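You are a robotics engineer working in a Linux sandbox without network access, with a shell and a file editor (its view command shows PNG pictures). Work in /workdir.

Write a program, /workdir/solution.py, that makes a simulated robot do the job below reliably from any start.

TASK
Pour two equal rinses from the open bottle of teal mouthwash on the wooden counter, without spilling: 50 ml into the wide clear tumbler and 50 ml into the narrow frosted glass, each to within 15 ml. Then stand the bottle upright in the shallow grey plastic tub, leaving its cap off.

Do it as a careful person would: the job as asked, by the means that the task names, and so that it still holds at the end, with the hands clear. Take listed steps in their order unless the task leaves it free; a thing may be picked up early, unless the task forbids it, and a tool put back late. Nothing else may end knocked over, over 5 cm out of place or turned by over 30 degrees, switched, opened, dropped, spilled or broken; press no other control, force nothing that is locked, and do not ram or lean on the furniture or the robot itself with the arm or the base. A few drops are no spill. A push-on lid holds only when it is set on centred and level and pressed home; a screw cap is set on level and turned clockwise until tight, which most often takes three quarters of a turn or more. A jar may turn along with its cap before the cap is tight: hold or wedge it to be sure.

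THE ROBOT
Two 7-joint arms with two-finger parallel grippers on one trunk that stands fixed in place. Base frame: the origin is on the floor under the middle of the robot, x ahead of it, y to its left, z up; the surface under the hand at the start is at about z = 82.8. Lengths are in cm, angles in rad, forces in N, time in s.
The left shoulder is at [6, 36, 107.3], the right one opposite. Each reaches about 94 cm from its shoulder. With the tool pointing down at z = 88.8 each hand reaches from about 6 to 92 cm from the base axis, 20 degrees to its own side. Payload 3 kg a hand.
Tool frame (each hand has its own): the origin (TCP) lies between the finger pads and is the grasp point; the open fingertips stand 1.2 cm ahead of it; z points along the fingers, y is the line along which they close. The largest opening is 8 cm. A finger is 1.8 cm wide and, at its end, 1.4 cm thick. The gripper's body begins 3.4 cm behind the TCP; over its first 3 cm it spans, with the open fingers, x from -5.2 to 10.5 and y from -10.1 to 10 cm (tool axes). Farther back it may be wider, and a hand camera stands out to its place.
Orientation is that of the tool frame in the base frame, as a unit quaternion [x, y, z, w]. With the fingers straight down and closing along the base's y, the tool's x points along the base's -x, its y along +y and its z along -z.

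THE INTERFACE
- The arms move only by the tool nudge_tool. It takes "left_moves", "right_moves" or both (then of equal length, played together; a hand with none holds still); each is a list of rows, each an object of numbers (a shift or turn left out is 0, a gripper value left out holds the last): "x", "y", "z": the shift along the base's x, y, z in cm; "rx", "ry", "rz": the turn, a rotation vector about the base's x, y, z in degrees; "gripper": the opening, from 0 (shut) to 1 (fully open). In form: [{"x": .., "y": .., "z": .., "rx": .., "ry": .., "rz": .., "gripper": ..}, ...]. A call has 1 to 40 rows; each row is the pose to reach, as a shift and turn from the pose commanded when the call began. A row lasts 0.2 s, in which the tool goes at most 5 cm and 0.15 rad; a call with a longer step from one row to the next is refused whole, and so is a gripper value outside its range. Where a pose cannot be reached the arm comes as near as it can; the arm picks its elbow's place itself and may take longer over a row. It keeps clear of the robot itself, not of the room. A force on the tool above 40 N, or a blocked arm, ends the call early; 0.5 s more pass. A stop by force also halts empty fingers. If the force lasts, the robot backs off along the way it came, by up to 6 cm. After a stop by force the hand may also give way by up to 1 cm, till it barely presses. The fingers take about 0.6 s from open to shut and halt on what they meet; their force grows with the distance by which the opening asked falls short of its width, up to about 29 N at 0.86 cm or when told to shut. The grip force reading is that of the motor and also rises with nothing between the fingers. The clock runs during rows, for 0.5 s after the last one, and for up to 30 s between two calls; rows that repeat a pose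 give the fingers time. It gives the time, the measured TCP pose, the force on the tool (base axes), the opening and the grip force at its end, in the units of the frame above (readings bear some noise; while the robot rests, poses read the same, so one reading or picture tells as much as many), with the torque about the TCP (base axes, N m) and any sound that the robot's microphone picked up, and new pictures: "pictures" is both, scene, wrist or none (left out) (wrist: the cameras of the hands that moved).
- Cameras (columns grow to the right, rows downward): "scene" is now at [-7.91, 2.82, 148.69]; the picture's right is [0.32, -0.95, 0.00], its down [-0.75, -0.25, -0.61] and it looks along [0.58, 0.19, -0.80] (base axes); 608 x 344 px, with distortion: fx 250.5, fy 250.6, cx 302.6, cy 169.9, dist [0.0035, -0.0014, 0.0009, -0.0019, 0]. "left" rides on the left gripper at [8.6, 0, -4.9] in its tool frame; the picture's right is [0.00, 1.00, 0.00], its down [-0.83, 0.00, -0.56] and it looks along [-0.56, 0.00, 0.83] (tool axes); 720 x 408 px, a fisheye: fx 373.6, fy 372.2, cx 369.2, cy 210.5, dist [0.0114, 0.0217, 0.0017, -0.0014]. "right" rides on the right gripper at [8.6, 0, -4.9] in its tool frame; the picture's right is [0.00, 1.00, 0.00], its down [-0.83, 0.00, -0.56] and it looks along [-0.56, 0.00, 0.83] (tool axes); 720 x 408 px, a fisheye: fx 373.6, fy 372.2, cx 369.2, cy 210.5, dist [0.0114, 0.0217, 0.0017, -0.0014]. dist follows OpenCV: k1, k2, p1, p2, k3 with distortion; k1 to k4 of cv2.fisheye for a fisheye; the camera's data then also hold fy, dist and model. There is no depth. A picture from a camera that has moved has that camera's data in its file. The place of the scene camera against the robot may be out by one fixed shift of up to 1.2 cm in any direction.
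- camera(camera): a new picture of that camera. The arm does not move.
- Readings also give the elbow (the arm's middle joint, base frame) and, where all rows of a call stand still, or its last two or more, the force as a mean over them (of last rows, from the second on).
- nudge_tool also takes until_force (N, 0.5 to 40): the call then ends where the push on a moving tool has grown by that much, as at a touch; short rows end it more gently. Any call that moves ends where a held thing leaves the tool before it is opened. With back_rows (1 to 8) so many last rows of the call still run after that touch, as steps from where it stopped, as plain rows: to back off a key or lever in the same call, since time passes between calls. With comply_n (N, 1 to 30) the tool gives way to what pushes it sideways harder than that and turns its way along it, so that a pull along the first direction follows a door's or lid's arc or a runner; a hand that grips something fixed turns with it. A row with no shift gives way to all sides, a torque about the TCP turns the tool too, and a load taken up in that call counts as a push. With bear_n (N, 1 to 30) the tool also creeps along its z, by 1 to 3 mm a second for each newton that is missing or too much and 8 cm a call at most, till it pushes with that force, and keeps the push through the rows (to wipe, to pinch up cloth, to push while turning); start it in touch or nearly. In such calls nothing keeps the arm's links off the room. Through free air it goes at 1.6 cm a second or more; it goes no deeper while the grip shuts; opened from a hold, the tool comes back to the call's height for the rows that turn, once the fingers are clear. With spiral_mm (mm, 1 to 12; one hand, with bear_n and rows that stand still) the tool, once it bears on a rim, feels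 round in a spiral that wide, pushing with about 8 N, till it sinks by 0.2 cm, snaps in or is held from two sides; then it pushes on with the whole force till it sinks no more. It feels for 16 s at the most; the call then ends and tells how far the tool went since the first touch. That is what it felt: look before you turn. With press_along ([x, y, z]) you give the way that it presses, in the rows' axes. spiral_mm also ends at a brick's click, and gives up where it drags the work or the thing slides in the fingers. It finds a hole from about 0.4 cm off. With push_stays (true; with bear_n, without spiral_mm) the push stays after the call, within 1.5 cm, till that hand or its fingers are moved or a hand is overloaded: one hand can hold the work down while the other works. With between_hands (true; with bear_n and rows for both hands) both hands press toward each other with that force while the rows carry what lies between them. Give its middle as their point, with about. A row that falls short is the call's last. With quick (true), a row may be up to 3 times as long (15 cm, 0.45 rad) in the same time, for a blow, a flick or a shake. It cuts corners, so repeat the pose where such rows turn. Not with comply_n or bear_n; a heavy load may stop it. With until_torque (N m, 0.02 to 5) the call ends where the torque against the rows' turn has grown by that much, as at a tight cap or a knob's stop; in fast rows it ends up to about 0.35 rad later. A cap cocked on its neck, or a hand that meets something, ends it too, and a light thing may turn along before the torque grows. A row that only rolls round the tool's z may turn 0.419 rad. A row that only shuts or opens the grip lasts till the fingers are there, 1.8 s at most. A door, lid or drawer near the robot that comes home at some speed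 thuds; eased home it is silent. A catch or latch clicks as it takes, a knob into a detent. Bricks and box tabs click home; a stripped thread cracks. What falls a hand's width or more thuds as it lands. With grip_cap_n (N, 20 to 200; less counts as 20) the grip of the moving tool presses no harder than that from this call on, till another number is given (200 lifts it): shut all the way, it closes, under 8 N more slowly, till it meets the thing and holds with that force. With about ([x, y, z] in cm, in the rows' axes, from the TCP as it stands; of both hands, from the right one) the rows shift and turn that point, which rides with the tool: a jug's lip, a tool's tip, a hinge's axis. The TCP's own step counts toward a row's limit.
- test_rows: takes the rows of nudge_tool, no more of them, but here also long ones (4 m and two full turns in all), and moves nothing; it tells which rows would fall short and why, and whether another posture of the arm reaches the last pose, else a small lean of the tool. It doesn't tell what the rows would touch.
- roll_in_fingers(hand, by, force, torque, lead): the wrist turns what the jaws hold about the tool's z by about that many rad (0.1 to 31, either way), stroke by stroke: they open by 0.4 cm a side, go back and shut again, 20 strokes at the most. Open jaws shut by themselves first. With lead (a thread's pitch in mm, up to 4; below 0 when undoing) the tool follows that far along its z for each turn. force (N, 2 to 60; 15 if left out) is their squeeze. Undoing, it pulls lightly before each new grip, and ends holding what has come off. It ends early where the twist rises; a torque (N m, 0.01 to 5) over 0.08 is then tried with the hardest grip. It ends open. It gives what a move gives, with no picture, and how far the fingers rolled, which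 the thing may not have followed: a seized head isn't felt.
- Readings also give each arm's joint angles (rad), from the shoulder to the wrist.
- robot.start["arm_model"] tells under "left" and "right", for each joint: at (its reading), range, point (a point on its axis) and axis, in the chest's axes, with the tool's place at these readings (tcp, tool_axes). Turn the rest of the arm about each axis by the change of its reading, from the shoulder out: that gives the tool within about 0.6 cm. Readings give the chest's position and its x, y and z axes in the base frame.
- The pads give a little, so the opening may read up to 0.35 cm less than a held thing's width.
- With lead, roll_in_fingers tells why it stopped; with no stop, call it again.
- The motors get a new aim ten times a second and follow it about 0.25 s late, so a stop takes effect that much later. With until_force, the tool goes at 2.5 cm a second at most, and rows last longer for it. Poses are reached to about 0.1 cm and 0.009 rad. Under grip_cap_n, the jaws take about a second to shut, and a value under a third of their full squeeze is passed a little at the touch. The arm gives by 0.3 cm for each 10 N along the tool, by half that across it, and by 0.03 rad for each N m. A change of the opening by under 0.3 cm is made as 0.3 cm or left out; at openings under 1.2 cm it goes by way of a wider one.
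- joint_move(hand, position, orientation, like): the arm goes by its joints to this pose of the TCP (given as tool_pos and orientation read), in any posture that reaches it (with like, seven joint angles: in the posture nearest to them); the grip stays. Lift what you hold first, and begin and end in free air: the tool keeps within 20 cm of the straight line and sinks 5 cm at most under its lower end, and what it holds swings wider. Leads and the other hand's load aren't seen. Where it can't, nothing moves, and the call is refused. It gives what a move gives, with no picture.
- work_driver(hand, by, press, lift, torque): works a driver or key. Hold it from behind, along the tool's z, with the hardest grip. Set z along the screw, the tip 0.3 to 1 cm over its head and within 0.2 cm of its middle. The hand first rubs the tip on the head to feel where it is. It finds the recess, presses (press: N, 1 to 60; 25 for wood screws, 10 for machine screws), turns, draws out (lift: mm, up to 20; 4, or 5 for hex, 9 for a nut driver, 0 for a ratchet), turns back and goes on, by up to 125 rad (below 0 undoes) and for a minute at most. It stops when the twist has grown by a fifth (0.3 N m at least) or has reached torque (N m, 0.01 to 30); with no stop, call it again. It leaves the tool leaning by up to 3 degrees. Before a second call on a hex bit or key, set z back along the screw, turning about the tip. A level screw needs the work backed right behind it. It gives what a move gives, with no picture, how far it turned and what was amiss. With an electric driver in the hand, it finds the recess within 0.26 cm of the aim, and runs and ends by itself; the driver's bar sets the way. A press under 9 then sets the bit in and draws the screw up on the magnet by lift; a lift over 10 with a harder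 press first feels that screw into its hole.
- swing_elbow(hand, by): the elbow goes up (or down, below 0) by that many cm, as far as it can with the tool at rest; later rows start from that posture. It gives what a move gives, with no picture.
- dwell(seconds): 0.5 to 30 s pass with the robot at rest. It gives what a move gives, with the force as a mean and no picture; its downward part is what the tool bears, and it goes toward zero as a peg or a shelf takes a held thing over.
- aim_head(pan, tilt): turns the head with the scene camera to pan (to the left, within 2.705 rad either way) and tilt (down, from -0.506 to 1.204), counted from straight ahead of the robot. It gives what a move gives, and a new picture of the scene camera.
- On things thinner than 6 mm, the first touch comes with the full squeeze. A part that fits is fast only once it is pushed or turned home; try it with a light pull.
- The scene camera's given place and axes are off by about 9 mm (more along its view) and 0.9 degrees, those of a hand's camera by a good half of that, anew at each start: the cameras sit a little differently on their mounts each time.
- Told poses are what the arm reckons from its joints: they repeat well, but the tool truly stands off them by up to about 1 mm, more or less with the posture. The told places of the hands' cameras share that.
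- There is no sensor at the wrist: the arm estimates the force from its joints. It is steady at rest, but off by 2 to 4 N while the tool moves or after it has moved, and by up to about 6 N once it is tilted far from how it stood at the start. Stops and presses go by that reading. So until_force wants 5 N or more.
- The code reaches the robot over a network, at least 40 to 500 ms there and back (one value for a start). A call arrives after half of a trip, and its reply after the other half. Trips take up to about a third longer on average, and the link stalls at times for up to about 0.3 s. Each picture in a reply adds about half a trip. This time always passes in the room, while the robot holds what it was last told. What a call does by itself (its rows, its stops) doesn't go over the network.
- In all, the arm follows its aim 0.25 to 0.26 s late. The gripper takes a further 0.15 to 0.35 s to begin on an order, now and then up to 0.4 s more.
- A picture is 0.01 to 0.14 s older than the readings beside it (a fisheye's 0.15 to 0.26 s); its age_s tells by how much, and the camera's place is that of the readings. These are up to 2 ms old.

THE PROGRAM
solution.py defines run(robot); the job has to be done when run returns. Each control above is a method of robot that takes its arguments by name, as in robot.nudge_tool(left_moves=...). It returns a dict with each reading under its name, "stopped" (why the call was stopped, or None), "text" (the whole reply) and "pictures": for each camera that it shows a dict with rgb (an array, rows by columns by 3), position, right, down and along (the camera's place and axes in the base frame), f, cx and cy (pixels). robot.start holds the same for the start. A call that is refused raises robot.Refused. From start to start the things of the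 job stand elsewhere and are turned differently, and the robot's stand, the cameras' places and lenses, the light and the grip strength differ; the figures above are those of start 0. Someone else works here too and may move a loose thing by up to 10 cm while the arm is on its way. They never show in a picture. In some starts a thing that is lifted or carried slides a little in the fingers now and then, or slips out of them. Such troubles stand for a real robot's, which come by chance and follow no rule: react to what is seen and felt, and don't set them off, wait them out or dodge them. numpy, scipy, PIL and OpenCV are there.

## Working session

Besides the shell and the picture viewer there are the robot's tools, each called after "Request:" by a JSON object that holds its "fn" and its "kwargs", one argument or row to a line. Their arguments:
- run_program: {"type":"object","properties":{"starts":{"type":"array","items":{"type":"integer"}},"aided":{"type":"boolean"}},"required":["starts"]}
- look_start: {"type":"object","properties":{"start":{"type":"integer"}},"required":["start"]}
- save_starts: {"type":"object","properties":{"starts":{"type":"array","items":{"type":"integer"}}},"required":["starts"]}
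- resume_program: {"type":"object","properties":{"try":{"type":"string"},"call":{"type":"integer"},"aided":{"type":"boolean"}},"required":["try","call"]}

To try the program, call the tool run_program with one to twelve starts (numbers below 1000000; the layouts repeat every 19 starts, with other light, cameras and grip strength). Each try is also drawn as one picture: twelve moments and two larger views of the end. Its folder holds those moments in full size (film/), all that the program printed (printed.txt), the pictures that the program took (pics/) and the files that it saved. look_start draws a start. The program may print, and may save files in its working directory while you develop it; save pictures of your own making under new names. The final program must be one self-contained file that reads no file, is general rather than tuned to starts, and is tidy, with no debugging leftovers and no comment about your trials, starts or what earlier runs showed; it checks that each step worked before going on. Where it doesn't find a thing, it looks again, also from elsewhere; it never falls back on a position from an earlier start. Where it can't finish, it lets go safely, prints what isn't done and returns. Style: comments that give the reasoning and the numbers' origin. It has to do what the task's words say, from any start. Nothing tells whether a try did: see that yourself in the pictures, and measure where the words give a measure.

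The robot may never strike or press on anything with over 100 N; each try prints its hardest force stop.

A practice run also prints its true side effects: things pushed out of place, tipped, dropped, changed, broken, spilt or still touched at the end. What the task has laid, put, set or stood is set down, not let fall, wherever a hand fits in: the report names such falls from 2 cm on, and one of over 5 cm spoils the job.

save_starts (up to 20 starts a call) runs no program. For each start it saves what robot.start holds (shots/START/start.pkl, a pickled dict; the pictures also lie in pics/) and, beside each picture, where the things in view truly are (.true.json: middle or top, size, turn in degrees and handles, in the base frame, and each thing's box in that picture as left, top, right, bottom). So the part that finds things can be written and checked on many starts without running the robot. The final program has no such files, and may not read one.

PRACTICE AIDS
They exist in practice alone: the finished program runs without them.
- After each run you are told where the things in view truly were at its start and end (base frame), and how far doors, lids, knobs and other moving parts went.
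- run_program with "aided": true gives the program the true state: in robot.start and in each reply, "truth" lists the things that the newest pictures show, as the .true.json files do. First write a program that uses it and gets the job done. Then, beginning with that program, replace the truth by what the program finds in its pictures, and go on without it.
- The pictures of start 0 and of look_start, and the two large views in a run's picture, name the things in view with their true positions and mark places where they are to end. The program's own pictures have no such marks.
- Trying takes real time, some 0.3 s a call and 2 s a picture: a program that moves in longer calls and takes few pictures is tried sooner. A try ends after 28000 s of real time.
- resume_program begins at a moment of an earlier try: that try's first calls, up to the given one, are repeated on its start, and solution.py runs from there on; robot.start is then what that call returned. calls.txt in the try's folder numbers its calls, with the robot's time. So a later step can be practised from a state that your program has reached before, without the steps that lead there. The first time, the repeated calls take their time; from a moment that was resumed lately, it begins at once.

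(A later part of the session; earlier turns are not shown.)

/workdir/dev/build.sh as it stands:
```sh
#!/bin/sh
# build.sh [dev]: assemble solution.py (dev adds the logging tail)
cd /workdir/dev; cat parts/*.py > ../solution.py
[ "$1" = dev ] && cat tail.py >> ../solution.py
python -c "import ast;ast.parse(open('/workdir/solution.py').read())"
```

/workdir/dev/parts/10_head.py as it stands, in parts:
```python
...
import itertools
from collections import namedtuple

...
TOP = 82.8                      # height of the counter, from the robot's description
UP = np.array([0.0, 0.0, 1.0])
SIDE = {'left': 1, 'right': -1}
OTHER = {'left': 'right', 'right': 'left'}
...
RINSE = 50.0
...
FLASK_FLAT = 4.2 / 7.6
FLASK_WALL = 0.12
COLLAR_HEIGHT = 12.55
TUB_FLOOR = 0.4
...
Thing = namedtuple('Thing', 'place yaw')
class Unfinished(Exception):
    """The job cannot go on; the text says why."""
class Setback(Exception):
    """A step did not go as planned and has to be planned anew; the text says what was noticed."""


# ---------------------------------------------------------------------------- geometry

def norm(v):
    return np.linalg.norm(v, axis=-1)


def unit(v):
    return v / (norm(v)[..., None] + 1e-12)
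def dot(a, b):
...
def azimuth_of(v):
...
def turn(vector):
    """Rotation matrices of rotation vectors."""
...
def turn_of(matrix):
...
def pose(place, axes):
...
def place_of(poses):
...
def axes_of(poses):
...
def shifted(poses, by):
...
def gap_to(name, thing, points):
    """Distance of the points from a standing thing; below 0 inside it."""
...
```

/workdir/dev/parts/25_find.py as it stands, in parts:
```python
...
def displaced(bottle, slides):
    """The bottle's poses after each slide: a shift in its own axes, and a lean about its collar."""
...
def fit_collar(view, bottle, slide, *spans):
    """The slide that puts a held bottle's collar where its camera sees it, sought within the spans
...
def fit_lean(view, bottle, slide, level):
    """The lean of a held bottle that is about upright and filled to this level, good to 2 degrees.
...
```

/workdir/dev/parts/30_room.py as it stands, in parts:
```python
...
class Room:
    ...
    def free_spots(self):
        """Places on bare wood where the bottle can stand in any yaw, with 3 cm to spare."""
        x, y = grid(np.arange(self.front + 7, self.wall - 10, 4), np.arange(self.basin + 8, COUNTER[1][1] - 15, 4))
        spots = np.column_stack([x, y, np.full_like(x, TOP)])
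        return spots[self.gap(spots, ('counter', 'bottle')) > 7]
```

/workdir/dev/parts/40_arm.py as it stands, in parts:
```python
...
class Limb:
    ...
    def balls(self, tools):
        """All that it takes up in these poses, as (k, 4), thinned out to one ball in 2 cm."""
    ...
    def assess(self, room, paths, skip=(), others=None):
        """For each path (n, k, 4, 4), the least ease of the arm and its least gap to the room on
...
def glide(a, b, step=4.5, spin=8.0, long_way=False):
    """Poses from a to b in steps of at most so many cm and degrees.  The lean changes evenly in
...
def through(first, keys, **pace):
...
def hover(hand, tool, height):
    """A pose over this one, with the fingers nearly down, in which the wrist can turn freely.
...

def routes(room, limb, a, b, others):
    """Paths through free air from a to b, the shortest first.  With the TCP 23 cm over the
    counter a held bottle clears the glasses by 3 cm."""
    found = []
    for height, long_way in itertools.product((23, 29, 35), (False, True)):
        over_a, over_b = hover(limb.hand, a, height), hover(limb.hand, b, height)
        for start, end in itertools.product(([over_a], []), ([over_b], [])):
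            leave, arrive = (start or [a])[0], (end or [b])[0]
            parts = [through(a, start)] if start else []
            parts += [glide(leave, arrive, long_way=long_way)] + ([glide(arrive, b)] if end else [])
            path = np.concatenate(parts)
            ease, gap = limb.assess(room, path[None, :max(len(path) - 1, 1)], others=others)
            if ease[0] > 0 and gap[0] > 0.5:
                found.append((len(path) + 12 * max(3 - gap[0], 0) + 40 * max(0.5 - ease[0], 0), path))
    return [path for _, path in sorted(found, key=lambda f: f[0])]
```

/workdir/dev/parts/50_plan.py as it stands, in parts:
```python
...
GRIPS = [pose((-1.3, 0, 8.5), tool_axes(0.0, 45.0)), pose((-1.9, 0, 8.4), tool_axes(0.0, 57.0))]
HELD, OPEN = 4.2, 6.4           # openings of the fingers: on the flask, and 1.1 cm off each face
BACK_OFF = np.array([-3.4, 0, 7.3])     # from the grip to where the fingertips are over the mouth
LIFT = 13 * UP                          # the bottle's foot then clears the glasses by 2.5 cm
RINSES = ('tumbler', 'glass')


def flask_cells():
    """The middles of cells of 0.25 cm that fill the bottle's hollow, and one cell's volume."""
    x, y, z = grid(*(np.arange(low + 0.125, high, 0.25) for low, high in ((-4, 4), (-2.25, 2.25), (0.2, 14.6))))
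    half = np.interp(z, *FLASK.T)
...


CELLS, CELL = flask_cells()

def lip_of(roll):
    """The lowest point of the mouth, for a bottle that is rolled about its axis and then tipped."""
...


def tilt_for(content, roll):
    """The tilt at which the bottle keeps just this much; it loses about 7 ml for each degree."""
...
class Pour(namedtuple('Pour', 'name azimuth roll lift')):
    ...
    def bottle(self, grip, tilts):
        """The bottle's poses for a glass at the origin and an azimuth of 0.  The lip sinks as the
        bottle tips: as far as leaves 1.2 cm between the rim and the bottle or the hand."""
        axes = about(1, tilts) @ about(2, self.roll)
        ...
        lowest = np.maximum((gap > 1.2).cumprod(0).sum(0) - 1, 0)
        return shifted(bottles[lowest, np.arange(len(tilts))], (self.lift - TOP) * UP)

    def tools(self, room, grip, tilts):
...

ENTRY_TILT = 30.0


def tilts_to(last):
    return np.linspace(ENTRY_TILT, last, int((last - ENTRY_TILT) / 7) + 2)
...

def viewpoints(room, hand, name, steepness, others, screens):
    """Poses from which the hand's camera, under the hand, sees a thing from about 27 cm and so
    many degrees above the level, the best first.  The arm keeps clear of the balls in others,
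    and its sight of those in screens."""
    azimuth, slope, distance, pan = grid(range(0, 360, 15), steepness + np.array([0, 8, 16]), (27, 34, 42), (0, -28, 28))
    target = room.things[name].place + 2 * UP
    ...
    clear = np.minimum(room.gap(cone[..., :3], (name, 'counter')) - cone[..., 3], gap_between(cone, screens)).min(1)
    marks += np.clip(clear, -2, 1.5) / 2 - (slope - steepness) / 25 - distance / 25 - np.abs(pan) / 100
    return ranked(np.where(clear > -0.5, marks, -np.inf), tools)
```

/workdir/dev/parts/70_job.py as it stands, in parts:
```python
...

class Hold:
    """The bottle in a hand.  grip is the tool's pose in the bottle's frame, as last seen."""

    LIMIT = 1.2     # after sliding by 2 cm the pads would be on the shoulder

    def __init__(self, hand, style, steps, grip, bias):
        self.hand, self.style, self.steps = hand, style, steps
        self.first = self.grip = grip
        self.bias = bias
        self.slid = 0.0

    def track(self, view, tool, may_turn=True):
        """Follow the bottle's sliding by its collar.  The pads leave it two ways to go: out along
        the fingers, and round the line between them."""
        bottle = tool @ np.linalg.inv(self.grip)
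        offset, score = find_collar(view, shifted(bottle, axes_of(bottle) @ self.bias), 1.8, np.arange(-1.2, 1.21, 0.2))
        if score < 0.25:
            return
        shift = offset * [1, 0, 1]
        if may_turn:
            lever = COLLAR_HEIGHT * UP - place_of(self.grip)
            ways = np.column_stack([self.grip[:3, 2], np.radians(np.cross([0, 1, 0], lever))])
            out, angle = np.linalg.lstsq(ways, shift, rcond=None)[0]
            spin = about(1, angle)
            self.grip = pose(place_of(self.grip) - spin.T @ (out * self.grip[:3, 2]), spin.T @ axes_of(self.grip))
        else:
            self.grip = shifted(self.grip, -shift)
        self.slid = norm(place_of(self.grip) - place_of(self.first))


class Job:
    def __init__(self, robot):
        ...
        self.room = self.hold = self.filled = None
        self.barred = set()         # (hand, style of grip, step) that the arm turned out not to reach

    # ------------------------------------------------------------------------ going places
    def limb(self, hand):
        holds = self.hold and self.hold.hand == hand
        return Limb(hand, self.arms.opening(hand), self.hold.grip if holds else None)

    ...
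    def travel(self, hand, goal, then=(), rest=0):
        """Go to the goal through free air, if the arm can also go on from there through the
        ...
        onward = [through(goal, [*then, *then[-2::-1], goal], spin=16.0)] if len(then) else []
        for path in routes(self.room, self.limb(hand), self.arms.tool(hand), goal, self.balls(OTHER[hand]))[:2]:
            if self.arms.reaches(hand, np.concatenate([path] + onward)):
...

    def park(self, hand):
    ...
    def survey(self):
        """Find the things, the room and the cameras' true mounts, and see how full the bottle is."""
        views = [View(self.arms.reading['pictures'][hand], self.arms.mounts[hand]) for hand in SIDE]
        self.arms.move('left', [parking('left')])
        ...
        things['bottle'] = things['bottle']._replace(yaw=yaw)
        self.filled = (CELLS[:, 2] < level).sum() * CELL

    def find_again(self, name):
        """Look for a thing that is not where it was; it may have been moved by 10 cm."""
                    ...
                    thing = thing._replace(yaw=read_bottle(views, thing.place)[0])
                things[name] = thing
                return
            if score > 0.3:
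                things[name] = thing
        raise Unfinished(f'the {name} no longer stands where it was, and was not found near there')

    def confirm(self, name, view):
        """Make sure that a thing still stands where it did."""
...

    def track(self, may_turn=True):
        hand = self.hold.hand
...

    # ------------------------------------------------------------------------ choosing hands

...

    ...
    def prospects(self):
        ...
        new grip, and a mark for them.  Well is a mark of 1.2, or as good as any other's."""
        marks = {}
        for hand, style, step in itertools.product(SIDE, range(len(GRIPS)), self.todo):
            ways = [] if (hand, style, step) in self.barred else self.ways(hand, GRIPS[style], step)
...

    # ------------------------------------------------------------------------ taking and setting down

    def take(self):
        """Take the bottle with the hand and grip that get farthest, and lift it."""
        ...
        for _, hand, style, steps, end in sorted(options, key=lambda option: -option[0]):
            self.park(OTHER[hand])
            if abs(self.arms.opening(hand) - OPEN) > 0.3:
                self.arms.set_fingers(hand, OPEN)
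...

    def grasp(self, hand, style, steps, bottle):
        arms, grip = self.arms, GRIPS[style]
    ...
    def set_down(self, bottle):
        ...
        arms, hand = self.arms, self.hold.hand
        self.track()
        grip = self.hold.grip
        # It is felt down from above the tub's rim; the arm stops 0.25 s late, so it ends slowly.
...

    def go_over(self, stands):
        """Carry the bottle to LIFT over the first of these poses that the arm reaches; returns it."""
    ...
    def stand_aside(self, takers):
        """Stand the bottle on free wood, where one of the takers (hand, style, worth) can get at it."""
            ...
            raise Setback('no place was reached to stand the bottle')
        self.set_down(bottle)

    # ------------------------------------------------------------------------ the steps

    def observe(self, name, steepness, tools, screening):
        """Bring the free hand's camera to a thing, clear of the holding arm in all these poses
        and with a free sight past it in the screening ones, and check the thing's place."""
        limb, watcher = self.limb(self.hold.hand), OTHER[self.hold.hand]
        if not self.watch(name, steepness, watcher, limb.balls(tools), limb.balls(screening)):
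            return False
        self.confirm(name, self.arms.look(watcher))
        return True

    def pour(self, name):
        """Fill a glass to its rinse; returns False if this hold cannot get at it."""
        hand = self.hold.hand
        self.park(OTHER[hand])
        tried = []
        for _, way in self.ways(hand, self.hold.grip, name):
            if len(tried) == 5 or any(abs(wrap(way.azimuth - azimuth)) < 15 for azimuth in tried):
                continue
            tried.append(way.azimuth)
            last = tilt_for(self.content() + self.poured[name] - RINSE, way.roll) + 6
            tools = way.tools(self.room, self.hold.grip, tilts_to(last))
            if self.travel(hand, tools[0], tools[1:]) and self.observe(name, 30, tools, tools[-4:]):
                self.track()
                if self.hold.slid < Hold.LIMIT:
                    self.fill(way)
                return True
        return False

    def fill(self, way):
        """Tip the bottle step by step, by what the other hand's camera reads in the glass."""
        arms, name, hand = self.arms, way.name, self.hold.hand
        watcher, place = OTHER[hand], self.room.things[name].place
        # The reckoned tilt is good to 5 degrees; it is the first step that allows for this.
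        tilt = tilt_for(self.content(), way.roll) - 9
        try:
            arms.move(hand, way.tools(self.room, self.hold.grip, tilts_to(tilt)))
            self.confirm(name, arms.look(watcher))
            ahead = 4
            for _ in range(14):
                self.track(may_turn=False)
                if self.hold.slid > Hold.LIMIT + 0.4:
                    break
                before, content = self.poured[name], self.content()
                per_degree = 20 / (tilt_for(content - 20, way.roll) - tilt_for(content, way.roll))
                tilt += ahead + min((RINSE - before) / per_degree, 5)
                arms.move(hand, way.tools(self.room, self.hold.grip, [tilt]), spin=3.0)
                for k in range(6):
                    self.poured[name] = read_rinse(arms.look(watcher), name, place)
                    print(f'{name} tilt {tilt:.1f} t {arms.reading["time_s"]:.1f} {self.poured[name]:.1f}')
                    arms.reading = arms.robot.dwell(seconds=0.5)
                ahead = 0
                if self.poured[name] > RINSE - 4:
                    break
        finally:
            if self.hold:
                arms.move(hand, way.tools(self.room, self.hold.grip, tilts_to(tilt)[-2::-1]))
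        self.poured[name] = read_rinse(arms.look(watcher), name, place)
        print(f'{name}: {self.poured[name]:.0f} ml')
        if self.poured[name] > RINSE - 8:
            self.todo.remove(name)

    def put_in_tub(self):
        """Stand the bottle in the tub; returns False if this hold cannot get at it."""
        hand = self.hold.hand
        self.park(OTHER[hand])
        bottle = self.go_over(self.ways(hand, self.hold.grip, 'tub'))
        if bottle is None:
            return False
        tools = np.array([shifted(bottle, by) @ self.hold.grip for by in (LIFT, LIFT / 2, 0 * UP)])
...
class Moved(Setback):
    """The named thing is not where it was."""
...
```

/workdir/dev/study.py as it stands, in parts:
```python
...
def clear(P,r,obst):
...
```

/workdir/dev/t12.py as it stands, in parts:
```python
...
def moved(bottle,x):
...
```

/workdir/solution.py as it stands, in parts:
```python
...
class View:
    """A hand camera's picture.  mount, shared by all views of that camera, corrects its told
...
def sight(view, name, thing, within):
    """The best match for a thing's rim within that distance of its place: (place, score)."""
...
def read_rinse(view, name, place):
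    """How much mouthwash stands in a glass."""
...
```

```bash
cd /workdir/dev; python - <<'E'
import re
s=open('parts/10_head.py').read()
s=s.replace('''    """A step did not go as planned and has to be planned anew; the text says what was noticed."""
''','''    """A step did not go as planned and has to be planned anew; the text says what was noticed."""


class Missing(Setback):
    """The named thing is not where it was."""

    def __init__(self, name, where='where it was'):
        super().__init__(f'the {name} is not {where}')
        self.name = name
''')
open('parts/10_head.py','w').write(s)

s=open('parts/50_plan.py').read()
s=s.replace('''        bottle tips: as far as leaves 1.2 cm between the rim and the bottle or the hand."""''','''        bottle tips: as far as leaves 1.2 cm between the rim and the bottle or the hand.  At the
        entry tilt it is another 5.5 cm higher, so that the foot clears a glass that was moved."""''')
s=s.replace("return shifted(bottles[lowest, np.arange(len(tilts))], (self.lift - TOP) * UP)",
"""lifts = self.lift + np.interp(tilts, (ENTRY_TILT, 65), (5.5, 0))
        return shifted(bottles[lowest, np.arange(len(tilts))], np.multiply.outer(lifts - TOP, UP))""")
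s=s.replace("ENTRY_TILT = 30.0\n\n\n","")
s=s.replace("RINSES = ('tumbler', 'glass')\n","RINSES = ('tumbler', 'glass')\nENTRY_TILT = 30.0                       # a pour begins and ends here; a full bottle runs over at 60\n")
open('parts/50_plan.py','w').write(s)

s=open('parts/40_arm.py').read()
a=s.index('def routes(')
s=s[:a]+'''def routes(room, limb, a, b, others):
    """Paths through free air from a to b, the shortest first: two for each way round that the
    wrist may turn.  With the TCP 23 cm over the counter a held bottle clears the glasses by 3 cm."""
    found = {False: [], True: []}
    for height, long_way in itertools.product((23, 29, 35), found):
        over_a, over_b = hover(limb.hand, a, height), hover(limb.hand, b, height)
        for start, end in itertools.product(([over_a], []), ([over_b], [])):
            leave, arrive = (start or [a])[0], (end or [b])[0]
            parts = [through(a, start)] if start else []
            parts += [glide(leave, arrive, long_way=long_way)] + ([glide(arrive, b)] if end else [])
            path = np.concatenate(parts)
            ease, gap = limb.assess(room, path[None, :max(len(path) - 1, 1)], others=others)
            if ease[0] > 0 and gap[0] > 0.5:
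                found[long_way].append((len(path) + 12 * max(3 - gap[0], 0) + 40 * max(0.5 - ease[0], 0), path))
    best = [route for some in found.values() for route in sorted(some, key=lambda f: f[0])[:2]]
    return [path for _, path in sorted(best, key=lambda f: f[0])]
'''
open('parts/40_arm.py','w').write(s)
E
cat > parts/60_drive.py <<'E'


# ---------------------------------------------------------------------------- driving

class Arms:
    """The robot's controls, in terms of poses."""

    def __init__(self, robot):
        self.robot, self.reading = robot, robot.start
        self.mounts = {hand: np.zeros(6) for hand in SIDE}

    def tool(self, hand):
        axes = Rotation.from_quat(self.reading[hand + '_orientation']).as_matrix()
        return pose(self.reading[hand + '_tool_pos'], axes)

    def opening(self, hand):
        return self.reading[hand + '_gripper_width']

    def view(self, hand):
        """The picture that came with the last reading."""
        return View(self.reading['pictures'][hand], self.mounts[hand])

    def look(self, hand):
        return View(self.robot.camera(camera=hand)['pictures'][hand], self.mounts[hand])

    def turns(self, hand, path):
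        """The rotation vectors from the hand to each pose; they go on smoothly past half a turn."""
        q = Rotation.from_matrix(axes_of(path) @ axes_of(self.tool(hand)).T).as_quat()
        q *= np.cumprod(np.where(dot(q, np.vstack([[0, 0, 0, 1], q[:-1]])) < 0, -1, 1))[:, None]
        return 2 * np.degrees(np.arctan2(norm(q[:, :3]), q[:, 3]))[:, None] * unit(q[:, :3])

    def rows(self, hand, path):
        """Rows count from the commanded pose, which is the measured one to 0.1 cm."""
        moves = np.column_stack([place_of(path) - place_of(self.tool(hand)), self.turns(hand, path)])
        return {hand + '_moves': [dict(zip(('x', 'y', 'z', 'rx', 'ry', 'rz'), row)) for row in moves.tolist()]}

    def reaches(self, hand, path):
        some = np.unique(np.linspace(len(path) - 1, 0, 40).round().astype(int))
        try:
            return 'every row is in reach' in self.robot.test_rows(**self.rows(hand, path[some]))['text']
        except self.robot.Refused:
            return False

    def nudge(self, **arguments):
        """One call; returns whether it ended at the touch that until_force asked for."""
        self.reading = self.robot.nudge_tool(**arguments)
        stopped = self.reading['stopped'] or ''
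        if 'left the tool' in stopped:
            raise Missing('bottle', 'in the fingers any more')
        if stopped and 'until_force' not in arguments:
            raise Setback(f'an arm was {stopped}')
        return bool(stopped)

    def follow(self, hand, path, rest=0):
        """Go along the path, 0.2 s for each pose, and stay for rest rows at its end."""
        ahead = np.concatenate([path] + [path[-1:]] * rest)
        while len(ahead):
            count = (norm(self.turns(hand, ahead[:40])) < 175).cumprod().sum()
            self.nudge(**self.rows(hand, ahead[:count]))
            error = np.linalg.inv(ahead[count - 1]) @ self.tool(hand)
            if norm(place_of(error)) > 1.0 or norm(turn_of(axes_of(error))) > 4:
                raise Setback(f'the {hand} arm fell short')
            ahead = ahead[count:]

    def move(self, hand, keys, rest=0, **pace):
        self.follow(hand, through(self.tool(hand), keys, **pace), rest)

    def move_in_view(self, hand, goal, **pace):
        """A short move that ends with a picture from each hand: (this hand's, the other's)."""
        path = glide(self.tool(hand), goal, **pace)
        self.nudge(**self.rows(hand, path), **{OTHER[hand] + '_moves': [{'x': 0.0}] * len(path)}, pictures='wrist')
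        return self.view(hand), self.view(OTHER[hand])

    def feel(self, hand, goal, step):
        """Go toward the goal until the hand meets something; returns whether it did.
        The force reading drifts by up to 4 N on the move, so a touch is 8 N."""
        return self.nudge(**self.rows(hand, glide(self.tool(hand), goal, step)), until_force=8)

    def set_fingers(self, hand, opening):
        self.nudge(**{hand + '_moves': [{'gripper': opening / 8}]})
E
python - <<'E'
s=open('parts/70_job.py').read()
a=s.index('class Hold:'); b=s.index('class Job:')
s=s[:a]+'''class Hold:
    """The bottle in a hand, meant for these steps.  first and seen are its slides from the place
    that this style of grip gives it, as the hand's camera saw them at first and last."""

    # After sliding by 2.5 cm the pads would be off the flat faces.  A step is begun only up to the
    # first of these, and broken off at the second, which leaves room for the way to a new grip.
    WORN, SPENT = 0.7, 1.4

    def __init__(self, hand, style, steps, seen):
        self.hand, self.style, self.steps = hand, style, steps
        self.first = self.seen = seen
        self.first_grip = self.grip()

    def grip(self):
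        """The tool's pose in the bottle's frame.  At first the bottle stood centred between the
        pads, so only the shift along its wide side was real, and the rest is the camera's error."""
        return np.linalg.inv(displaced(np.eye(4), self.seen - self.first * [0, 1, 1, 1])) @ GRIPS[self.style]

    def slid(self):
        return norm(place_of(self.grip()) - place_of(self.first_grip))

    def track(self, view, tool, content):
        bottle = tool @ np.linalg.inv(GRIPS[self.style])
        seen, score = fit_collar(view, bottle, self.seen, (-0.9, 1.8), (0, 0), (-1.5, 0.5))
        if score < 0.45:
            raise Missing('bottle', 'in the fingers any more')
        upright = displaced(bottle, seen)[2, 2] > np.cos(np.radians(ENTRY_TILT + 10))
        self.seen = fit_lean(view, bottle, seen, level_for(content)) if upright else seen


'''+s[b:]
s=s.replace('self.hold.grip','self.hold.grip()').replace('Moved(','Missing(')
s=s.replace("        self.barred = set()         # (hand, style of grip, step) that the arm turned out not to reach\n",
"""        self.marks = {}             # how well each (hand, style of grip, step) can be done
        self.mishaps = Counter()    # how often each (hand, style of grip) has gone wrong
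        self.tried = None           # the last of those that was tried
""")
s=s.replace("self.balls(OTHER[hand]))[:2]:","self.balls(OTHER[hand])):")
s=s.replace("views = [View(self.arms.reading['pictures'][hand], self.arms.mounts[hand]) for hand in SIDE]","views = [self.arms.view(hand) for hand in SIDE]")
s=s.replace('''                things[name] = thing
                return
''','''                things[name] = thing
                self.marks.clear()
                return
''')
a=s.index('    def track(self, may_turn'); b=s.index('    # ------------------------------------------------------------------------ choosing hands')
s=s[:a]+'''    def track(self, view=None):
        hand = self.hold.hand
        self.hold.track(view or self.arms.look(hand), self.arms.tool(hand), self.content())

'''+s[b:]
a=s.index('        marks = {}\n        for hand, style, step'); b=s.index('    # ------------------------------------------------------------------------ taking and')
s=s[:a]+'''        options = list(itertools.product(SIDE, range(len(GRIPS))))
        for (hand, style), step in itertools.product(options, self.todo):
            if (hand, style, step) not in self.marks:
                ways = self.ways(hand, GRIPS[style], step)
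                self.marks[hand, style, step] = ways[0][0] if ways else -np.inf
        best = {step: max(self.marks[(*option, step)] for option in options) for step in self.todo}
        if best[self.todo[0]] == -np.inf:
            raise Unfinished(f'neither arm reaches the {self.todo[0]}')
        prospects = {}
        for option in options:
            marks = {step: self.marks[(*option, step)] for step in self.todo}
            steps = list(itertools.takewhile(lambda step: marks[step] > min(1.2, best[step] - 0.25), self.todo))
            prospects[option] = steps, sum(1 + marks[step] / 4 for step in steps) - 2 * self.mishaps[option]
        return prospects

'''+s[b:]
a=s.index('            self.park(OTHER[hand])\n            if abs(self.arms.opening')
s=s[:a]+'            self.tried = hand, style\n'+s[a:]
a=s.index('    def grasp('); b=s.index('    def go_over(')
s=s[:a]+'''    def locate_bottle(self, hand):
        """Correct the standing bottle's place from just over it, where its collar is 13 cm from
        the camera and is placed to 0.2 cm."""
        thing = self.room.things['bottle']
        place, score = sight(self.arms.look(hand), 'bottle', thing, 2.0)
        print(f'locate {hand} {np.round(place - thing.place, 2)} {score:.2f}')
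        if score < 0.6:
            raise Missing('bottle')
        self.room.things['bottle'] = thing._replace(place=place)
        return place - thing.place

    def grasp(self, hand, style, steps, bottle):
        arms, grip = self.arms, GRIPS[style]
        offset = self.locate_bottle(hand)
        if norm(offset) > 1.2:
            raise Missing('bottle')
        bottle = shifted(bottle, offset)
        arms.move(hand, [bottle @ shifted(grip, share * BACK_OFF) for share in (0.85, 0)], step=1.5)
        arms.set_fingers(hand, 0)
        seen, score = fit_collar(arms.look(hand), arms.tool(hand) @ np.linalg.inv(grip), np.zeros(4),
                                 (-0.9, 0.9), (-0.3, 0.3), (-0.4, 0.7))
        print(f'gripped {hand} {style} {steps} {arms.opening(hand)} {np.round(seen, 2)} {score:.2f}')
        # The pads give, so the opening reads up to 0.35 cm less than the flask's thickness.
        if abs(arms.opening(hand) - (HELD - 0.15)) > 0.4 or score < 0.45 or abs(seen[0]) > 0.8:
            self.let_go(hand, bottle @ shifted(grip, BACK_OFF))
            raise Setback('the fingers did not close on the bottle\\'s flat faces')
        self.hold = Hold(hand, style, steps, seen)
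        arms.follow(hand, shifted(arms.tool(hand), np.multiply.outer([0.04, 0.12, 0.25, 0.45, 0.7, 1], LIFT)))

    def let_go(self, hand, clear):
        """Open the fingers and draw them off the standing bottle, to the pose clear."""
        self.hold = None
        self.arms.set_fingers(hand, OPEN)
        self.arms.move(hand, [clear], step=1.5, rest=1)

    def set_down(self, bottle):
        """Lower the bottle from LIFT over this pose until it stands, let go, and see that it stands."""
        arms, hand = self.arms, self.hold.hand
        # It is felt down from above the tub's rim; the arm stops 0.25 s late, so it ends slowly.
        for heights in ((10,), (3.5,)):
            self.track()
            arms.move(hand, [shifted(bottle, height * UP) @ self.hold.grip() for height in heights], step=3.0)
        self.track()
        for height, step in ((0.7, 0.5), (-1.8, 0.2), (-1.8, 0.2)):
            met = arms.feel(hand, shifted(bottle, height * UP) @ self.hold.grip(), step)
            self.track()
            foot = place_of(arms.tool(hand) @ np.linalg.inv(self.hold.grip())) - place_of(bottle)
            print(f'set down {met} {np.round(foot, 2)} {np.round(self.hold.seen - self.hold.first, 2)}')
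            if met and not 0.7 < foot[2] < 1.6:
                break
        if not met or foot[2] > 0.7:
            arms.move(hand, [shifted(arms.tool(hand), LIFT - foot[2] * UP)], step=3.0)
            raise Setback('the bottle met something on its way down' if met else 'the bottle met no floor')
        self.room.things['bottle'] = Thing(np.r_[(place_of(bottle) + foot)[:2], TOP], azimuth_of(bottle[:3, 0]))
        self.let_go(hand, shifted(arms.tool(hand), axes_of(bottle) @ BACK_OFF))
        self.locate_bottle(hand)

'''+s[b:]
s=s.replace("                if self.hold.slid < Hold.LIMIT:\n                    self.fill(way)\n","                self.fill(way)\n").replace("                self.track()\n                self.fill(way)","                self.fill(way)")
a=s.index('    def fill('); b=s.index('    def put_in_tub(')
s=s[:a]+'''    def fill(self, way):
        """Pour, and top up, until the glass holds its rinse or the bottle needs a new grip."""
        name, watcher = way.name, OTHER[self.hold.hand]
        for _ in range(3):
            self.track()
            if self.hold.slid() > Hold.SPENT:
                return
            self.tip(way)
            view = self.arms.look(watcher)
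            self.poured[name] = read_rinse(view, name, self.room.things[name].place)
            print(f'The {name} holds {self.poured[name]:.0f} ml.')
            if self.poured[name] > RINSE - 7:
                self.todo.remove(name)
                return
            self.confirm(name, view)
        raise Unfinished(f'the level in the {name} does not rise to a rinse')

    def tip(self, way):
        """Tip the bottle bit by bit, by what the other hand's camera reads in the glass, and back.
        The flow dies away in about 3 s at each tilt, so the glass is bound for what it holds plus
        3 s of the present flow.  Keeping that just over a rinse is safe however late a reply comes."""
        arms, name, hand = self.arms, way.name, self.hold.hand
        content = self.content()
        onset, enough = (tilt_for(content - out, way.roll) for out in (0, RINSE - self.poured[name]))
        per_degree = 20 / (tilt_for(content - 20, way.roll) - onset)
        tilt = onset - 3
        times, levels = [], []
        try:
            # The last 10 degrees go slowly, lest a wave run out through the neck.
            fast = through(arms.tool(hand), way.tools(self.room, self.hold.grip(), tilts_to(tilt - 10)))
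            slow = through(fast[-1], way.tools(self.room, self.hold.grip(), [tilt - 5, tilt]), spin=3.0)
            arms.follow(hand, np.concatenate([fast, slow]))
            bound = self.poured[name]
            for _ in range(30):
                tilt += np.clip(0.5 * (RINSE + 6 - bound) / per_degree, -2, 2)
                if tilt > enough + 10 or self.hold.slid() > Hold.SPENT:
                    break
                own, watching = arms.move_in_view(hand, way.tools(self.room, self.hold.grip(), [tilt])[0], spin=3.0)
                self.poured[name] = read_rinse(watching, name, self.room.things[name].place)
                times.append(arms.reading['time_s'])
                levels.append(self.poured[name])
                flow = max(np.polyfit(times[-3:], levels[-3:], 1)[0], 0) if len(times) > 1 else 0
                bound = levels[-1] + 3 * flow
                print(f'{name} tilt {tilt:.1f} (onset {onset:.1f}) level {levels[-1]:.1f} flow {flow:.1f} slid {self.hold.slid():.2f}')
                # From the picture until the bottle is tipped back, it runs on for 1.2 s.
                if levels[-1] + 1.2 * flow > RINSE - 2:
                    break
                self.track(own)
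        finally:
            arms.move(hand, way.tools(self.room, self.hold.grip(), tilts_to(tilt)[-2::-1]))

'''+s[b:]
a=s.index("        self.set_down(bottle)\n        self.todo.remove('tub')")
s=s[:a]+'''        self.set_down(bottle)
        if gap_to('tub', self.room.things['tub'], self.room.things['bottle'].place + UP) > -1.5:
            raise Missing('tub', 'under the bottle')
        self.todo.remove('tub')
        return True

    def advance(self):
        """Do the next thing that brings the job on."""
        if not self.hold:
            return self.take()
        self.track()
        hold, step = self.hold, self.todo[0]
        print(f'advance {step} {hold.steps} slid {hold.slid():.2f} {np.round(hold.seen - hold.first, 2)}')
        # The way into the tub is no longer than that to a new grip.
        if step not in hold.steps or hold.slid() > Hold.WORN and step != 'tub':
            self.stand_aside([(*option, worth) for option, (steps, worth) in self.prospects().items() if steps])
        elif not (self.put_in_tub() if step == 'tub' else self.pour(step)):
            self.marks[hold.hand, hold.style, step] = -np.inf
            hold.steps = []

    def recover(self, setback):
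        """Draw back, and look for what was missed or else for what the hand was bound for."""
        if isinstance(setback, Missing):
            name = setback.name
        else:
            name = self.todo[0] if self.hold else 'bottle'
            self.mishaps[self.tried] += 1
        if self.hold and name == 'bottle':
            hand, self.hold = self.hold.hand, None
            self.room.things['bottle'] = Thing(np.r_[place_of(self.arms.tool(hand))[:2], TOP], 0.0)
            self.arms.set_fingers(hand, OPEN)
        self.withdraw()
        self.find_again(name)

    def withdraw(self):
        for hand in sorted(SIDE, key=lambda hand: bool(self.hold) and hand == self.hold.hand):
            self.park(hand)

    def work(self):
        self.survey()
        setbacks, pending = 0, None
        for _ in range(60):
            try:
                if pending:
                    self.recover(pending)
                pending = None
                self.advance()
            except Setback as setback:
                print(f'Setback: {setback}.')
                setbacks, pending = setbacks + 1, pending if isinstance(pending, Missing) else setback
            if not self.todo or setbacks > 8:
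                break
        if self.todo:
            raise Unfinished('there were too many setbacks')

    def leave(self):
        """Stand the bottle somewhere if it is still held, and take the hands away."""
        if self.hold:
            self.stand_aside([])
        self.withdraw()


def run(robot):
    job = Job(robot)
    for part in (job.work, job.leave):
        try:
            part()
        except (Unfinished, Setback, robot.Refused) as reason:
            print(f'Stopped: {reason}.')
    for step in job.todo:
        print('Not done: ' + ('the bottle is not in the tub.' if step == 'tub' else f'the rinse in the {step}.'))
    for name in RINSES:
        if job.poured[name] > RINSE + 15:
            print(f'Not done right: the {name} holds too much.')
'''
open('parts/70_job.py','w').write(s)
s=open('parts/10_head.py').read().replace('import namedtuple','import Counter, namedtuple'); open('parts/10_head.py','w').write(s)
s=open('parts/50_plan.py').read().replace('''def lip_of(roll):''','''def level_for(content):
    return CELLS[:, 2].min() + content / (CELL * (CELLS[:, 2] < 5).sum()) * 4.75


def lip_of(roll):'''); open('parts/50_plan.py','w').write(s)
s=open('parts/30_room.py').read().replace('np.arange(self.front + 7, self.wall - 10, 4)','np.arange(self.front + 12, self.wall - 10, 4)'); open('parts/30_room.py','w').write(s)
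E
cat > tail.py <<'E'


# ---- dev tail: logs calls, never part of the final program
import pickle as _pk, sys as _sys, traceback as _tb, time as _tm
_run = run
class _Spy:
    def __init__(s, r): s._r = r; s.log = []; s.start = r.start; s.Refused = r.Refused; s.n = 0; s.t = 0
    def __getattr__(s, k):
        f = getattr(s._r, k)
        def g(**kw):
            r = f(**kw); s.n += 1; s.t = r.get('time_s', s.t)
            d = {a: b for a, b in r.items() if a != 'pictures'}
            j = _J[0]; who = []; fr = _sys._getframe(1)
            while fr and len(who) < 7: who.append(fr.f_code.co_name); fr = fr.f_back
            st = dict(todo=list(j.todo), things=j.room and {n: tuple(t) for n, t in j.room.things.items()}, mounts={h: m.copy() for h, m in j.arms.mounts.items()},
                      hold=j.hold and dict(j.hold.__dict__, grip=j.hold.grip()), tools={h: j.arms.tool(h) for h in SIDE}, poured=dict(j.poured), filled=j.filled)
            s.log.append((s.n, k, {a: (len(b) if isinstance(b, list) else b) for a, b in kw.items()}, d, st, who))
            if k == 'test_rows' and 'every row' not in r['text']: print('   TEST', r['text'][r['text'].find('('):][:130])
            if r.get('stopped'): print('   STOP', r['stopped'][:80])
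            return r
        return g
_J = [None]; _init = Job.__init__
def _i(s, r): _J[0] = s; _init(s, r)
Job.__init__ = _i
def inspect(j):
    for name in ('tumbler', 'glass', 'bottle'):
        got = 0
        for hand in sorted(SIDE, key=lambda h: -SIDE[h] * j.room.things[name].place[1]):
            others = j.balls(OTHER[hand]); seen = []
            for _, tool in viewpoints(j.room, hand, name, 14, others, others, (17, 22, 28))[:60]:
                if got < INSPECT and all(norm(place_of(tool) - p) > 12 for p in seen) and j.travel(hand, tool, rest=1):
                    j.arms.look(hand); got += 1; seen.append(place_of(tool)); print('inspect', name, hand)
            j.park(hand)
INSPECT = 2
def run(robot):
    global print
    spy = _Spy(robot); out = open('log.txt', 'w'); import builtins
    def print(*a): builtins.print(f'[{spy.n} {spy.t:.1f}]', *a, file=out); out.flush()
    try:
        _run(spy); t = spy.t
        if INSPECT and not _J[0].hold: inspect(_J[0])
    except Exception: _tb.print_exc(file=out); builtins.print('CRASH', _tb.format_exc()[-300:])
    finally:
        j = _J[0]; builtins.print('todo', j.todo, {k: round(v) for k, v in j.poured.items()}, 'filled', j.filled and round(j.filled), 't', spy.t)
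        _pk.dump(spy.log, open('calls.pkl', 'wb')); out.close()
E
python - <<'E'
s=open('parts/50_plan.py').read()
s=s.replace("def viewpoints(room, hand, name, steepness, others, screens):","def viewpoints(room, hand, name, steepness, others, screens, distances=(21, 27, 34, 42)):").replace("(27, 34, 42), (0, -28, 28))","distances, (0, -28, 28))").replace("sees a thing from about 27 cm and so","sees a thing from nearby and so").replace("- distance / 25 -","- distance / 18 -")
open('parts/50_plan.py','w').write(s)
from data import *
G=parts(); print(G['level_for'](195), (G['CELLS'][:,2]<7.3).sum()*G['CELL'])
E
./build.sh dev; python -m pyflakes ../solution.py 2>&1 | head; grep -n "grip()()\|find_collar\|may_turn\|LIMIT" ../solution.py
```

```text
7.3520270270270265 194.25
python3.13: No module named pyflakes
```

```bash
cd /workdir/dev; python - <<'E'
s=open('parts/50_plan.py').read()
a=s.index('def level_for'); b=s.index('def lip_of')
s=s[:a]+s[b:]
open('parts/50_plan.py','w').write(s)
s=open('parts/10_head.py').read()
s=s.replace("FLASK_WALL = 0.12\n","FLASK_WALL, FLASK_FLOOR = 0.12, 0.2\nFLASK_SECTION = 27.3            # of its hollow, in square cm\n")
open('parts/10_head.py','w').write(s)
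s=open('parts/70_job.py').read()
s=s.replace("level_for(content)","FLASK_FLOOR + content / FLASK_SECTION").replace("self.filled = (CELLS[:, 2] < level).sum() * CELL","self.filled = (level - FLASK_FLOOR) * FLASK_SECTION")
open('parts/70_job.py','w').write(s)
s=open('parts/50_plan.py').read().replace("(0.2, 14.6))","(FLASK_FLOOR, 14.6))"); open('parts/50_plan.py','w').write(s)
E
./build.sh dev
```

```text
(no output)
```

Request:
{"fn": "run_program", "kwargs": {
  "starts": [3,8],
  "aided": true
}}

```text
start 3: the program ran to its end; ended at 182 s after 110 calls; force stops 0; side effects: none; picture: runs/010_start3/film.png
truly, at the start (base frame, cm): mouthwash bottle middle [68.5, -15.1, 90.1], turned -110.0 degrees; rinsing cup middle [62.3, 0.2, 87.4], turned 103.0 degrees; toothbrush glass middle [49.8, -8.0, 88.1], turned -30.0 degrees; drip tub middle [90.1, -13.3, 84.2], turned 89.0 degrees; soap dispenser pump middle [88.8, 22.0, 98.8], slid to -0.0 (shut 0.0, open 1.4)
truly, at the end (base frame, cm): mouthwash bottle middle [90.3, -13.2, 90.5], turned 178.0 degrees; rinsing cup middle [62.3, 0.2, 87.4], turned 103.0 degrees; toothbrush glass middle [49.8, -8.0, 88.1], turned -30.0 degrees; drip tub middle [90.1, -13.3, 84.2], turned 89.0 degrees
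truly, parts that move: soap dispenser pump slides from 0 (shut) to 14 (open) mm: -0 at the start, -0 to -0 on the way, -0 at the end; ultraviolet box start button slides from 0 (shut) to 3 (open) mm: -0 at the start, -0 to -0 on the way, -0 at the end; ultraviolet box lid turns from 0 (shut) to 100 (open) degrees: -0 at the start, -0 to -0 on the way, -0 at the end; top vanity drawer slides from 0 (shut) to 350 (open) mm: 0 at the start, 0 to 0 on the way, 0 at the end; battery charger power switch turns from 0 (shut) to 12 (open) degrees: -0 at the start, -0 to -0 on the way, -0 at the end; battery tester test button slides from 0 (shut) to 3 (open) mm: -0 at the start, -0 to -0 on the way, -0 at the end
todo [] {'tumbler': 45, 'glass': 113} filled 194 t 181.7

start 8: the program ran to its end; ended at 452 s after 274 calls; force stops 0; side effects: mouthwash tipped; spilled 46 ml or g; mouthwash was dropped, not set down; something was spilt; picture: runs/010_start8/film.png
truly, at the start (base frame, cm): mouthwash bottle middle [77.3, -32.3, 90.1], turned -66.0 degrees; rinsing cup middle [57.0, -9.0, 87.4], turned 145.0 degrees; toothbrush glass middle [53.3, 17.6, 88.1], turned 179.0 degrees; drip tub middle [60.6, -27.1, 84.2], turned -98.0 degrees; soap dispenser pump middle [88.8, 17.0, 98.8], slid to -0.0 (shut 0.0, open 1.4); ultraviolet box start button middle [76.3, 29.0, 86.1], slid to -0.0 (shut 0.0, open 0.3); cleaning sponge middle [80.0, 14.0, 84.3]; soap dispenser middle [90.0, 17.0, 89.5], turned -90.0 degrees
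truly, at the end (base frame, cm): mouthwash bottle middle [37.2, -33.4, 2.1], turned -176.0 degrees; rinsing cup middle [57.0, -9.0, 87.4], turned 145.0 degrees; toothbrush glass middle [53.3, 17.6, 88.1], turned 179.0 degrees; drip tub middle [60.6, -27.1, 84.2], turned -98.0 degrees
truly, parts that move: soap dispenser pump slides from 0 (shut) to 14 (open) mm: -0 at the start, -0 to -0 on the way, -0 at the end; ultraviolet box start button slides from 0 (shut) to 3 (open) mm: -0 at the start, -0 to -0 on the way, -0 at the end; ultraviolet box lid turns from 0 (shut) to 100 (open) degrees: -0 at the start, -0 to -0 on the way, -0 at the end; top vanity drawer slides from 0 (shut) to 350 (open) mm: 0 at the start, 0 to 0 on the way, 0 at the end; basin tap lever turns from 0 (shut) to 26 (open) degrees: -0 at the start, -0 to -0 on the way, -0 at the end; battery tester test button slides from 0 (shut) to 3 (open) mm: -0 at the start, -0 to -0 on the way, -0 at the end; top right bench drawer slides from 0 (shut) to 380 (open) mm: 0 at the start, 0 to 0 on the way, 0 at the end; middle vanity drawer slides from 0 (shut) to 350 (open) mm: 0 at the start, 0 to 0 on the way, 0 at the end
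todo ['glass', 'tub'] {'tumbler': 54, 'glass': 0} filled 192 t 452.2
```

```bash
cd /workdir; cut -c1-170 runs/010_start3/log.txt; echo; cut -c1-170 runs/010_start8/log.txt
```

```text
[23 53.4] locate right [-0.07  0.03  0.  ] 0.95
[26 57.3] gripped right 1 ['tumbler', 'glass', 'tub'] 4.07 [0.12 0.1  0.08 0.  ] 1.20
[28 59.7] advance tumbler ['tumbler', 'glass', 'tub'] slid 0.05 [-0.01 -0.02 -0.01  0.5 ]
[34 73.1] confirm tumbler [0.01 0.17 0.  ] 0.58
[37 77.3] tumbler tilt 74.8 (onset 75.8) level 0.0 flow 0.0 slid 0.24
[38 78.4] tumbler tilt 76.8 (onset 75.8) level 0.0 flow 0.0 slid 0.16
[39 79.5] tumbler tilt 78.8 (onset 75.8) level 0.0 flow 0.0 slid 0.13
[40 80.6] tumbler tilt 80.8 (onset 75.8) level 0.0 flow 0.0 slid 0.19
[41 81.7] tumbler tilt 82.8 (onset 75.8) level 24.6 flow 11.2 slid 0.19
[42 82.8] tumbler tilt 82.7 (onset 75.8) level 31.2 flow 14.2 slid 0.11
[44 85.4] The tumbler holds 14 ml.
[44 85.4] confirm tumbler [-0.08  0.06  0.  ] 0.63
[47 89.5] tumbler tilt 76.7 (onset 77.7) level 13.6 flow 0.0 slid 0.31
[48 90.6] tumbler tilt 78.7 (onset 77.7) level 13.8 flow 0.2 slid 0.27
[49 91.8] tumbler tilt 80.7 (onset 77.7) level 13.2 flow 0.0 slid 0.27
[50 93.0] tumbler tilt 82.7 (onset 77.7) level 13.9 flow 0.0 slid 0.31
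[51 94.1] tumbler tilt 84.7 (onset 77.7) level 40.4 flow 11.7 slid 0.30
[53 96.7] The tumbler holds 45 ml.
[54 96.7] advance glass ['tumbler', 'glass', 'tub'] slid 0.08 [-0.03  0.01  0.03  0.5 ]
[61 108.2] confirm glass [-0.08 -0.09  0.  ] 0.66
[64 113.3] glass tilt 81.0 (onset 82.0) level 0.0 flow 0.0 slid 0.05
[65 114.4] glass tilt 83.0 (onset 82.0) level 0.0 flow 0.0 slid 0.04
[66 115.5] glass tilt 85.0 (onset 82.0) level 12.2 flow 5.5 slid 0.03
[67 116.6] glass tilt 86.9 (onset 82.0) level 113.0 flow 51.3 slid 0.08
[69 119.2] The glass holds 113 ml.
[70 119.2] advance tub ['tumbler', 'glass', 'tub'] slid 0.14 [-0.13  0.06  0.03  0.  ]
[77 131.5] confirm tub [-0.37  0.19  0.  ] 0.77
[84 136.8] set down False [0.16 0.01 0.73] [-0.04  0.02  0.07 -0.5 ]
[85 139.3]    STOP stopped in row 7 (right hand): the force on the tool changed by as much as was a
[86 139.3] set down True [0.1  0.04 0.11] [-0.04  0.    0.03 -0.5 ]
[89 142.9] locate right [-0.17 -0.03  0.  ] 0.90
[94 155.4] Not done right: the glass holds too much.
[97 160.3] inspect tumbler left
[100 163.0] inspect tumbler left
[105 172.7] inspect glass right
[108 175.6] inspect glass right

[23 54.5] locate right [0.04 0.01 0.  ] 0.97
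[26 58.6] gripped right 1 ['tumbler', 'glass', 'tub'] 4.1 [0.07 0.06 0.21 0.  ] 1.04
[28 61.0] advance tumbler ['tumbler', 'glass', 'tub'] slid 0.13 [0.01 0.03 0.1  0.5 ]
[33 70.2] confirm tumbler [-0.05  0.05  0.  ] 0.50
[36 74.5] tumbler tilt 75.1 (onset 76.1) level 0.0 flow 0.0 slid 0.91
[37 75.7] tumbler tilt 77.1 (onset 76.1) level 0.0 flow 0.0 slid 0.81
[38 76.8] tumbler tilt 79.1 (onset 76.1) level 0.0 flow 0.0 slid 0.82
[39 78.0] tumbler tilt 81.1 (onset 76.1) level 0.0 flow 0.0 slid 0.90
[40 79.3] tumbler tilt 83.1 (onset 76.1) level 0.0 flow 0.0 slid 0.63
[41 80.5] tumbler tilt 85.1 (onset 76.1) level 0.0 flow 0.0 slid 0.52
[42 81.7] tumbler tilt 87.1 (onset 76.1) level 0.0 flow 0.0 slid 0.20
[43 82.9] tumbler tilt 89.1 (onset 76.1) level 0.0 flow 0.0 slid 0.20
[44 84.1] tumbler tilt 91.1 (onset 76.1) level 14.2 flow 5.9 slid 0.19
[45 85.2] tumbler tilt 92.7 (onset 76.1) level 30.1 flow 13.1 slid 0.19
[46 86.4] tumbler tilt 91.8 (onset 76.1) level 39.2 flow 10.8 slid 0.22
[48 89.2] The tumbler holds 28 ml.
[48 89.2] confirm tumbler [-0.12  0.21  0.  ] 0.46
[51 93.8] tumbler tilt 78.9 (onset 79.9) level 27.3 flow 0.0 slid 0.78
[52 95.0] tumbler tilt 80.9 (onset 79.9) level 27.6 flow 0.3 slid 0.80
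[53 96.2] tumbler tilt 82.8 (onset 79.9) level 27.7 flow 0.2 slid 0.72
[54 97.4] tumbler tilt 84.8 (onset 79.9) level 27.6 flow 0.0 slid 0.72
[55 98.6] tumbler tilt 86.8 (onset 79.9) level 49.4 flow 9.0 slid 0.69
[57 101.5] The tumbler holds 54 ml.
[58 101.5] advance glass ['tumbler', 'glass', 'tub'] slid 0.95 [ 0.65 -0.02 -0.45 -2.  ]
[69 114.6] set down False [ 0.11 -0.08  0.8 ] [ 0.62 -0.05 -0.46 -3.  ]
[70 117.0]    STOP stopped in row 6 (right hand): the force on the tool changed by as much as was a
[71 117.0] set down True [-0.07 -0.06  0.07] [ 0.65 -0.09 -0.45 -2.5 ]
[74 120.8] locate right [-0.01  0.12  0.  ] 0.96
[77 123.3] locate right [-0.01 -0.01  0.  ] 0.95
[80 127.4] gripped right 1 ['glass', 'tub'] 4.1 [0.04 0.01 0.25 0.  ] 1.05
[82 129.8] advance glass ['glass', 'tub'] slid 0.04 [-0.01 -0.04 -0.01  0.  ]
[87 137.1] confirm glass [0.3  0.18 0.  ] 0.23
[87 137.1] Setback: the glass is not where it was.
[104 166.3] advance glass ['glass', 'tub'] slid 1.00 [ 0.62 -0.05 -0.45 -3.  ]
[113 177.4] set down False [0.06 0.02 0.55] [ 0.96  0.01 -0.62 -1.5 ]
[114 179.8]    STOP stopped in row 6 (right hand): the force on the tool changed by as much as was a
[115 179.8] set down True [ 0.05  0.08 -0.03] [ 0.98 -0.01 -0.63 -2.  ]
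[118 183.6] locate right [ 0.07 -0.14  0.  ] 0.97
[122 191.9] locate right [ 0.07 -0.13  0.  ] 0.96
[125 196.2] gripped right 1 ['glass', 'tub'] 4.1 [-0.01 -0.06  0.18  0.  ] 0.96
[127 198.7] advance glass ['glass', 'tub'] slid 0.06 [0.02 0.02 0.04 0.5 ]
[132 207.6] confirm glass [0.47 0.16 0.  ] 0.22
[132 207.6] Setback: the glass is not where it was.
[149 237.6] advance glass ['glass', 'tub'] slid 0.31 [ 0.35  0.04 -0.25  1.5 ]
[154 248.1] confirm glass [0.08 0.08 0.  ] 0.20
[154 248.1] Setback: the glass is not where it was.
[171 278.4] advance glass ['glass', 'tub'] slid 0.98 [ 0.58  0.04 -0.47 -3.  ]
[180 289.6] set down False [-0.02 -0.02  0.74] [ 0.57  0.03 -0.31 -3.  ]
[181 292.0]    STOP stopped in row 6 (right hand): the force on the tool changed by as much as was a
[182 292.0] set down True [ 0.02 -0.04  0.03] [ 0.55  0.01 -0.42 -3.  ]
[185 295.8] locate right [0.03 0.02 0.  ] 0.98
[188 298.2] locate right [-0.   -0.03  0.  ] 0.96
[191 302.5] gripped right 1 ['glass', 'tub'] 4.1 [ 0.01 -0.06  0.38  0.  ] 0.94
[193 304.9] advance glass ['glass', 'tub'] slid 0.14 [-0.05  0.02 -0.12 -0.5 ]
[199 318.5] confirm glass [-0.01  0.02  0.  ] 0.22
[199 318.5] Setback: the glass is not where it was.
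[203 326.3]    STOP stopped in row 14 (right hand): the held thing left the tool; the commanded pose
[203 326.3] Setback: the bottle is not in the fingers any more.
[218 350.0] Setback: the bottle is not in the fingers any more.
[249 404.9] Stopped: the bottle no longer stands where it was, and was not found near there.
[249 404.9] Not done: the rinse in the glass.
[249 404.9] Not done: the bottle is not in the tub.
[252 410.1] inspect tumbler right
[255 413.6] inspect tumbler right
[261 428.0] inspect glass left
[264 435.1] inspect glass left
[269 445.9] inspect bottle right
[272 448.1] inspect bottle right
```

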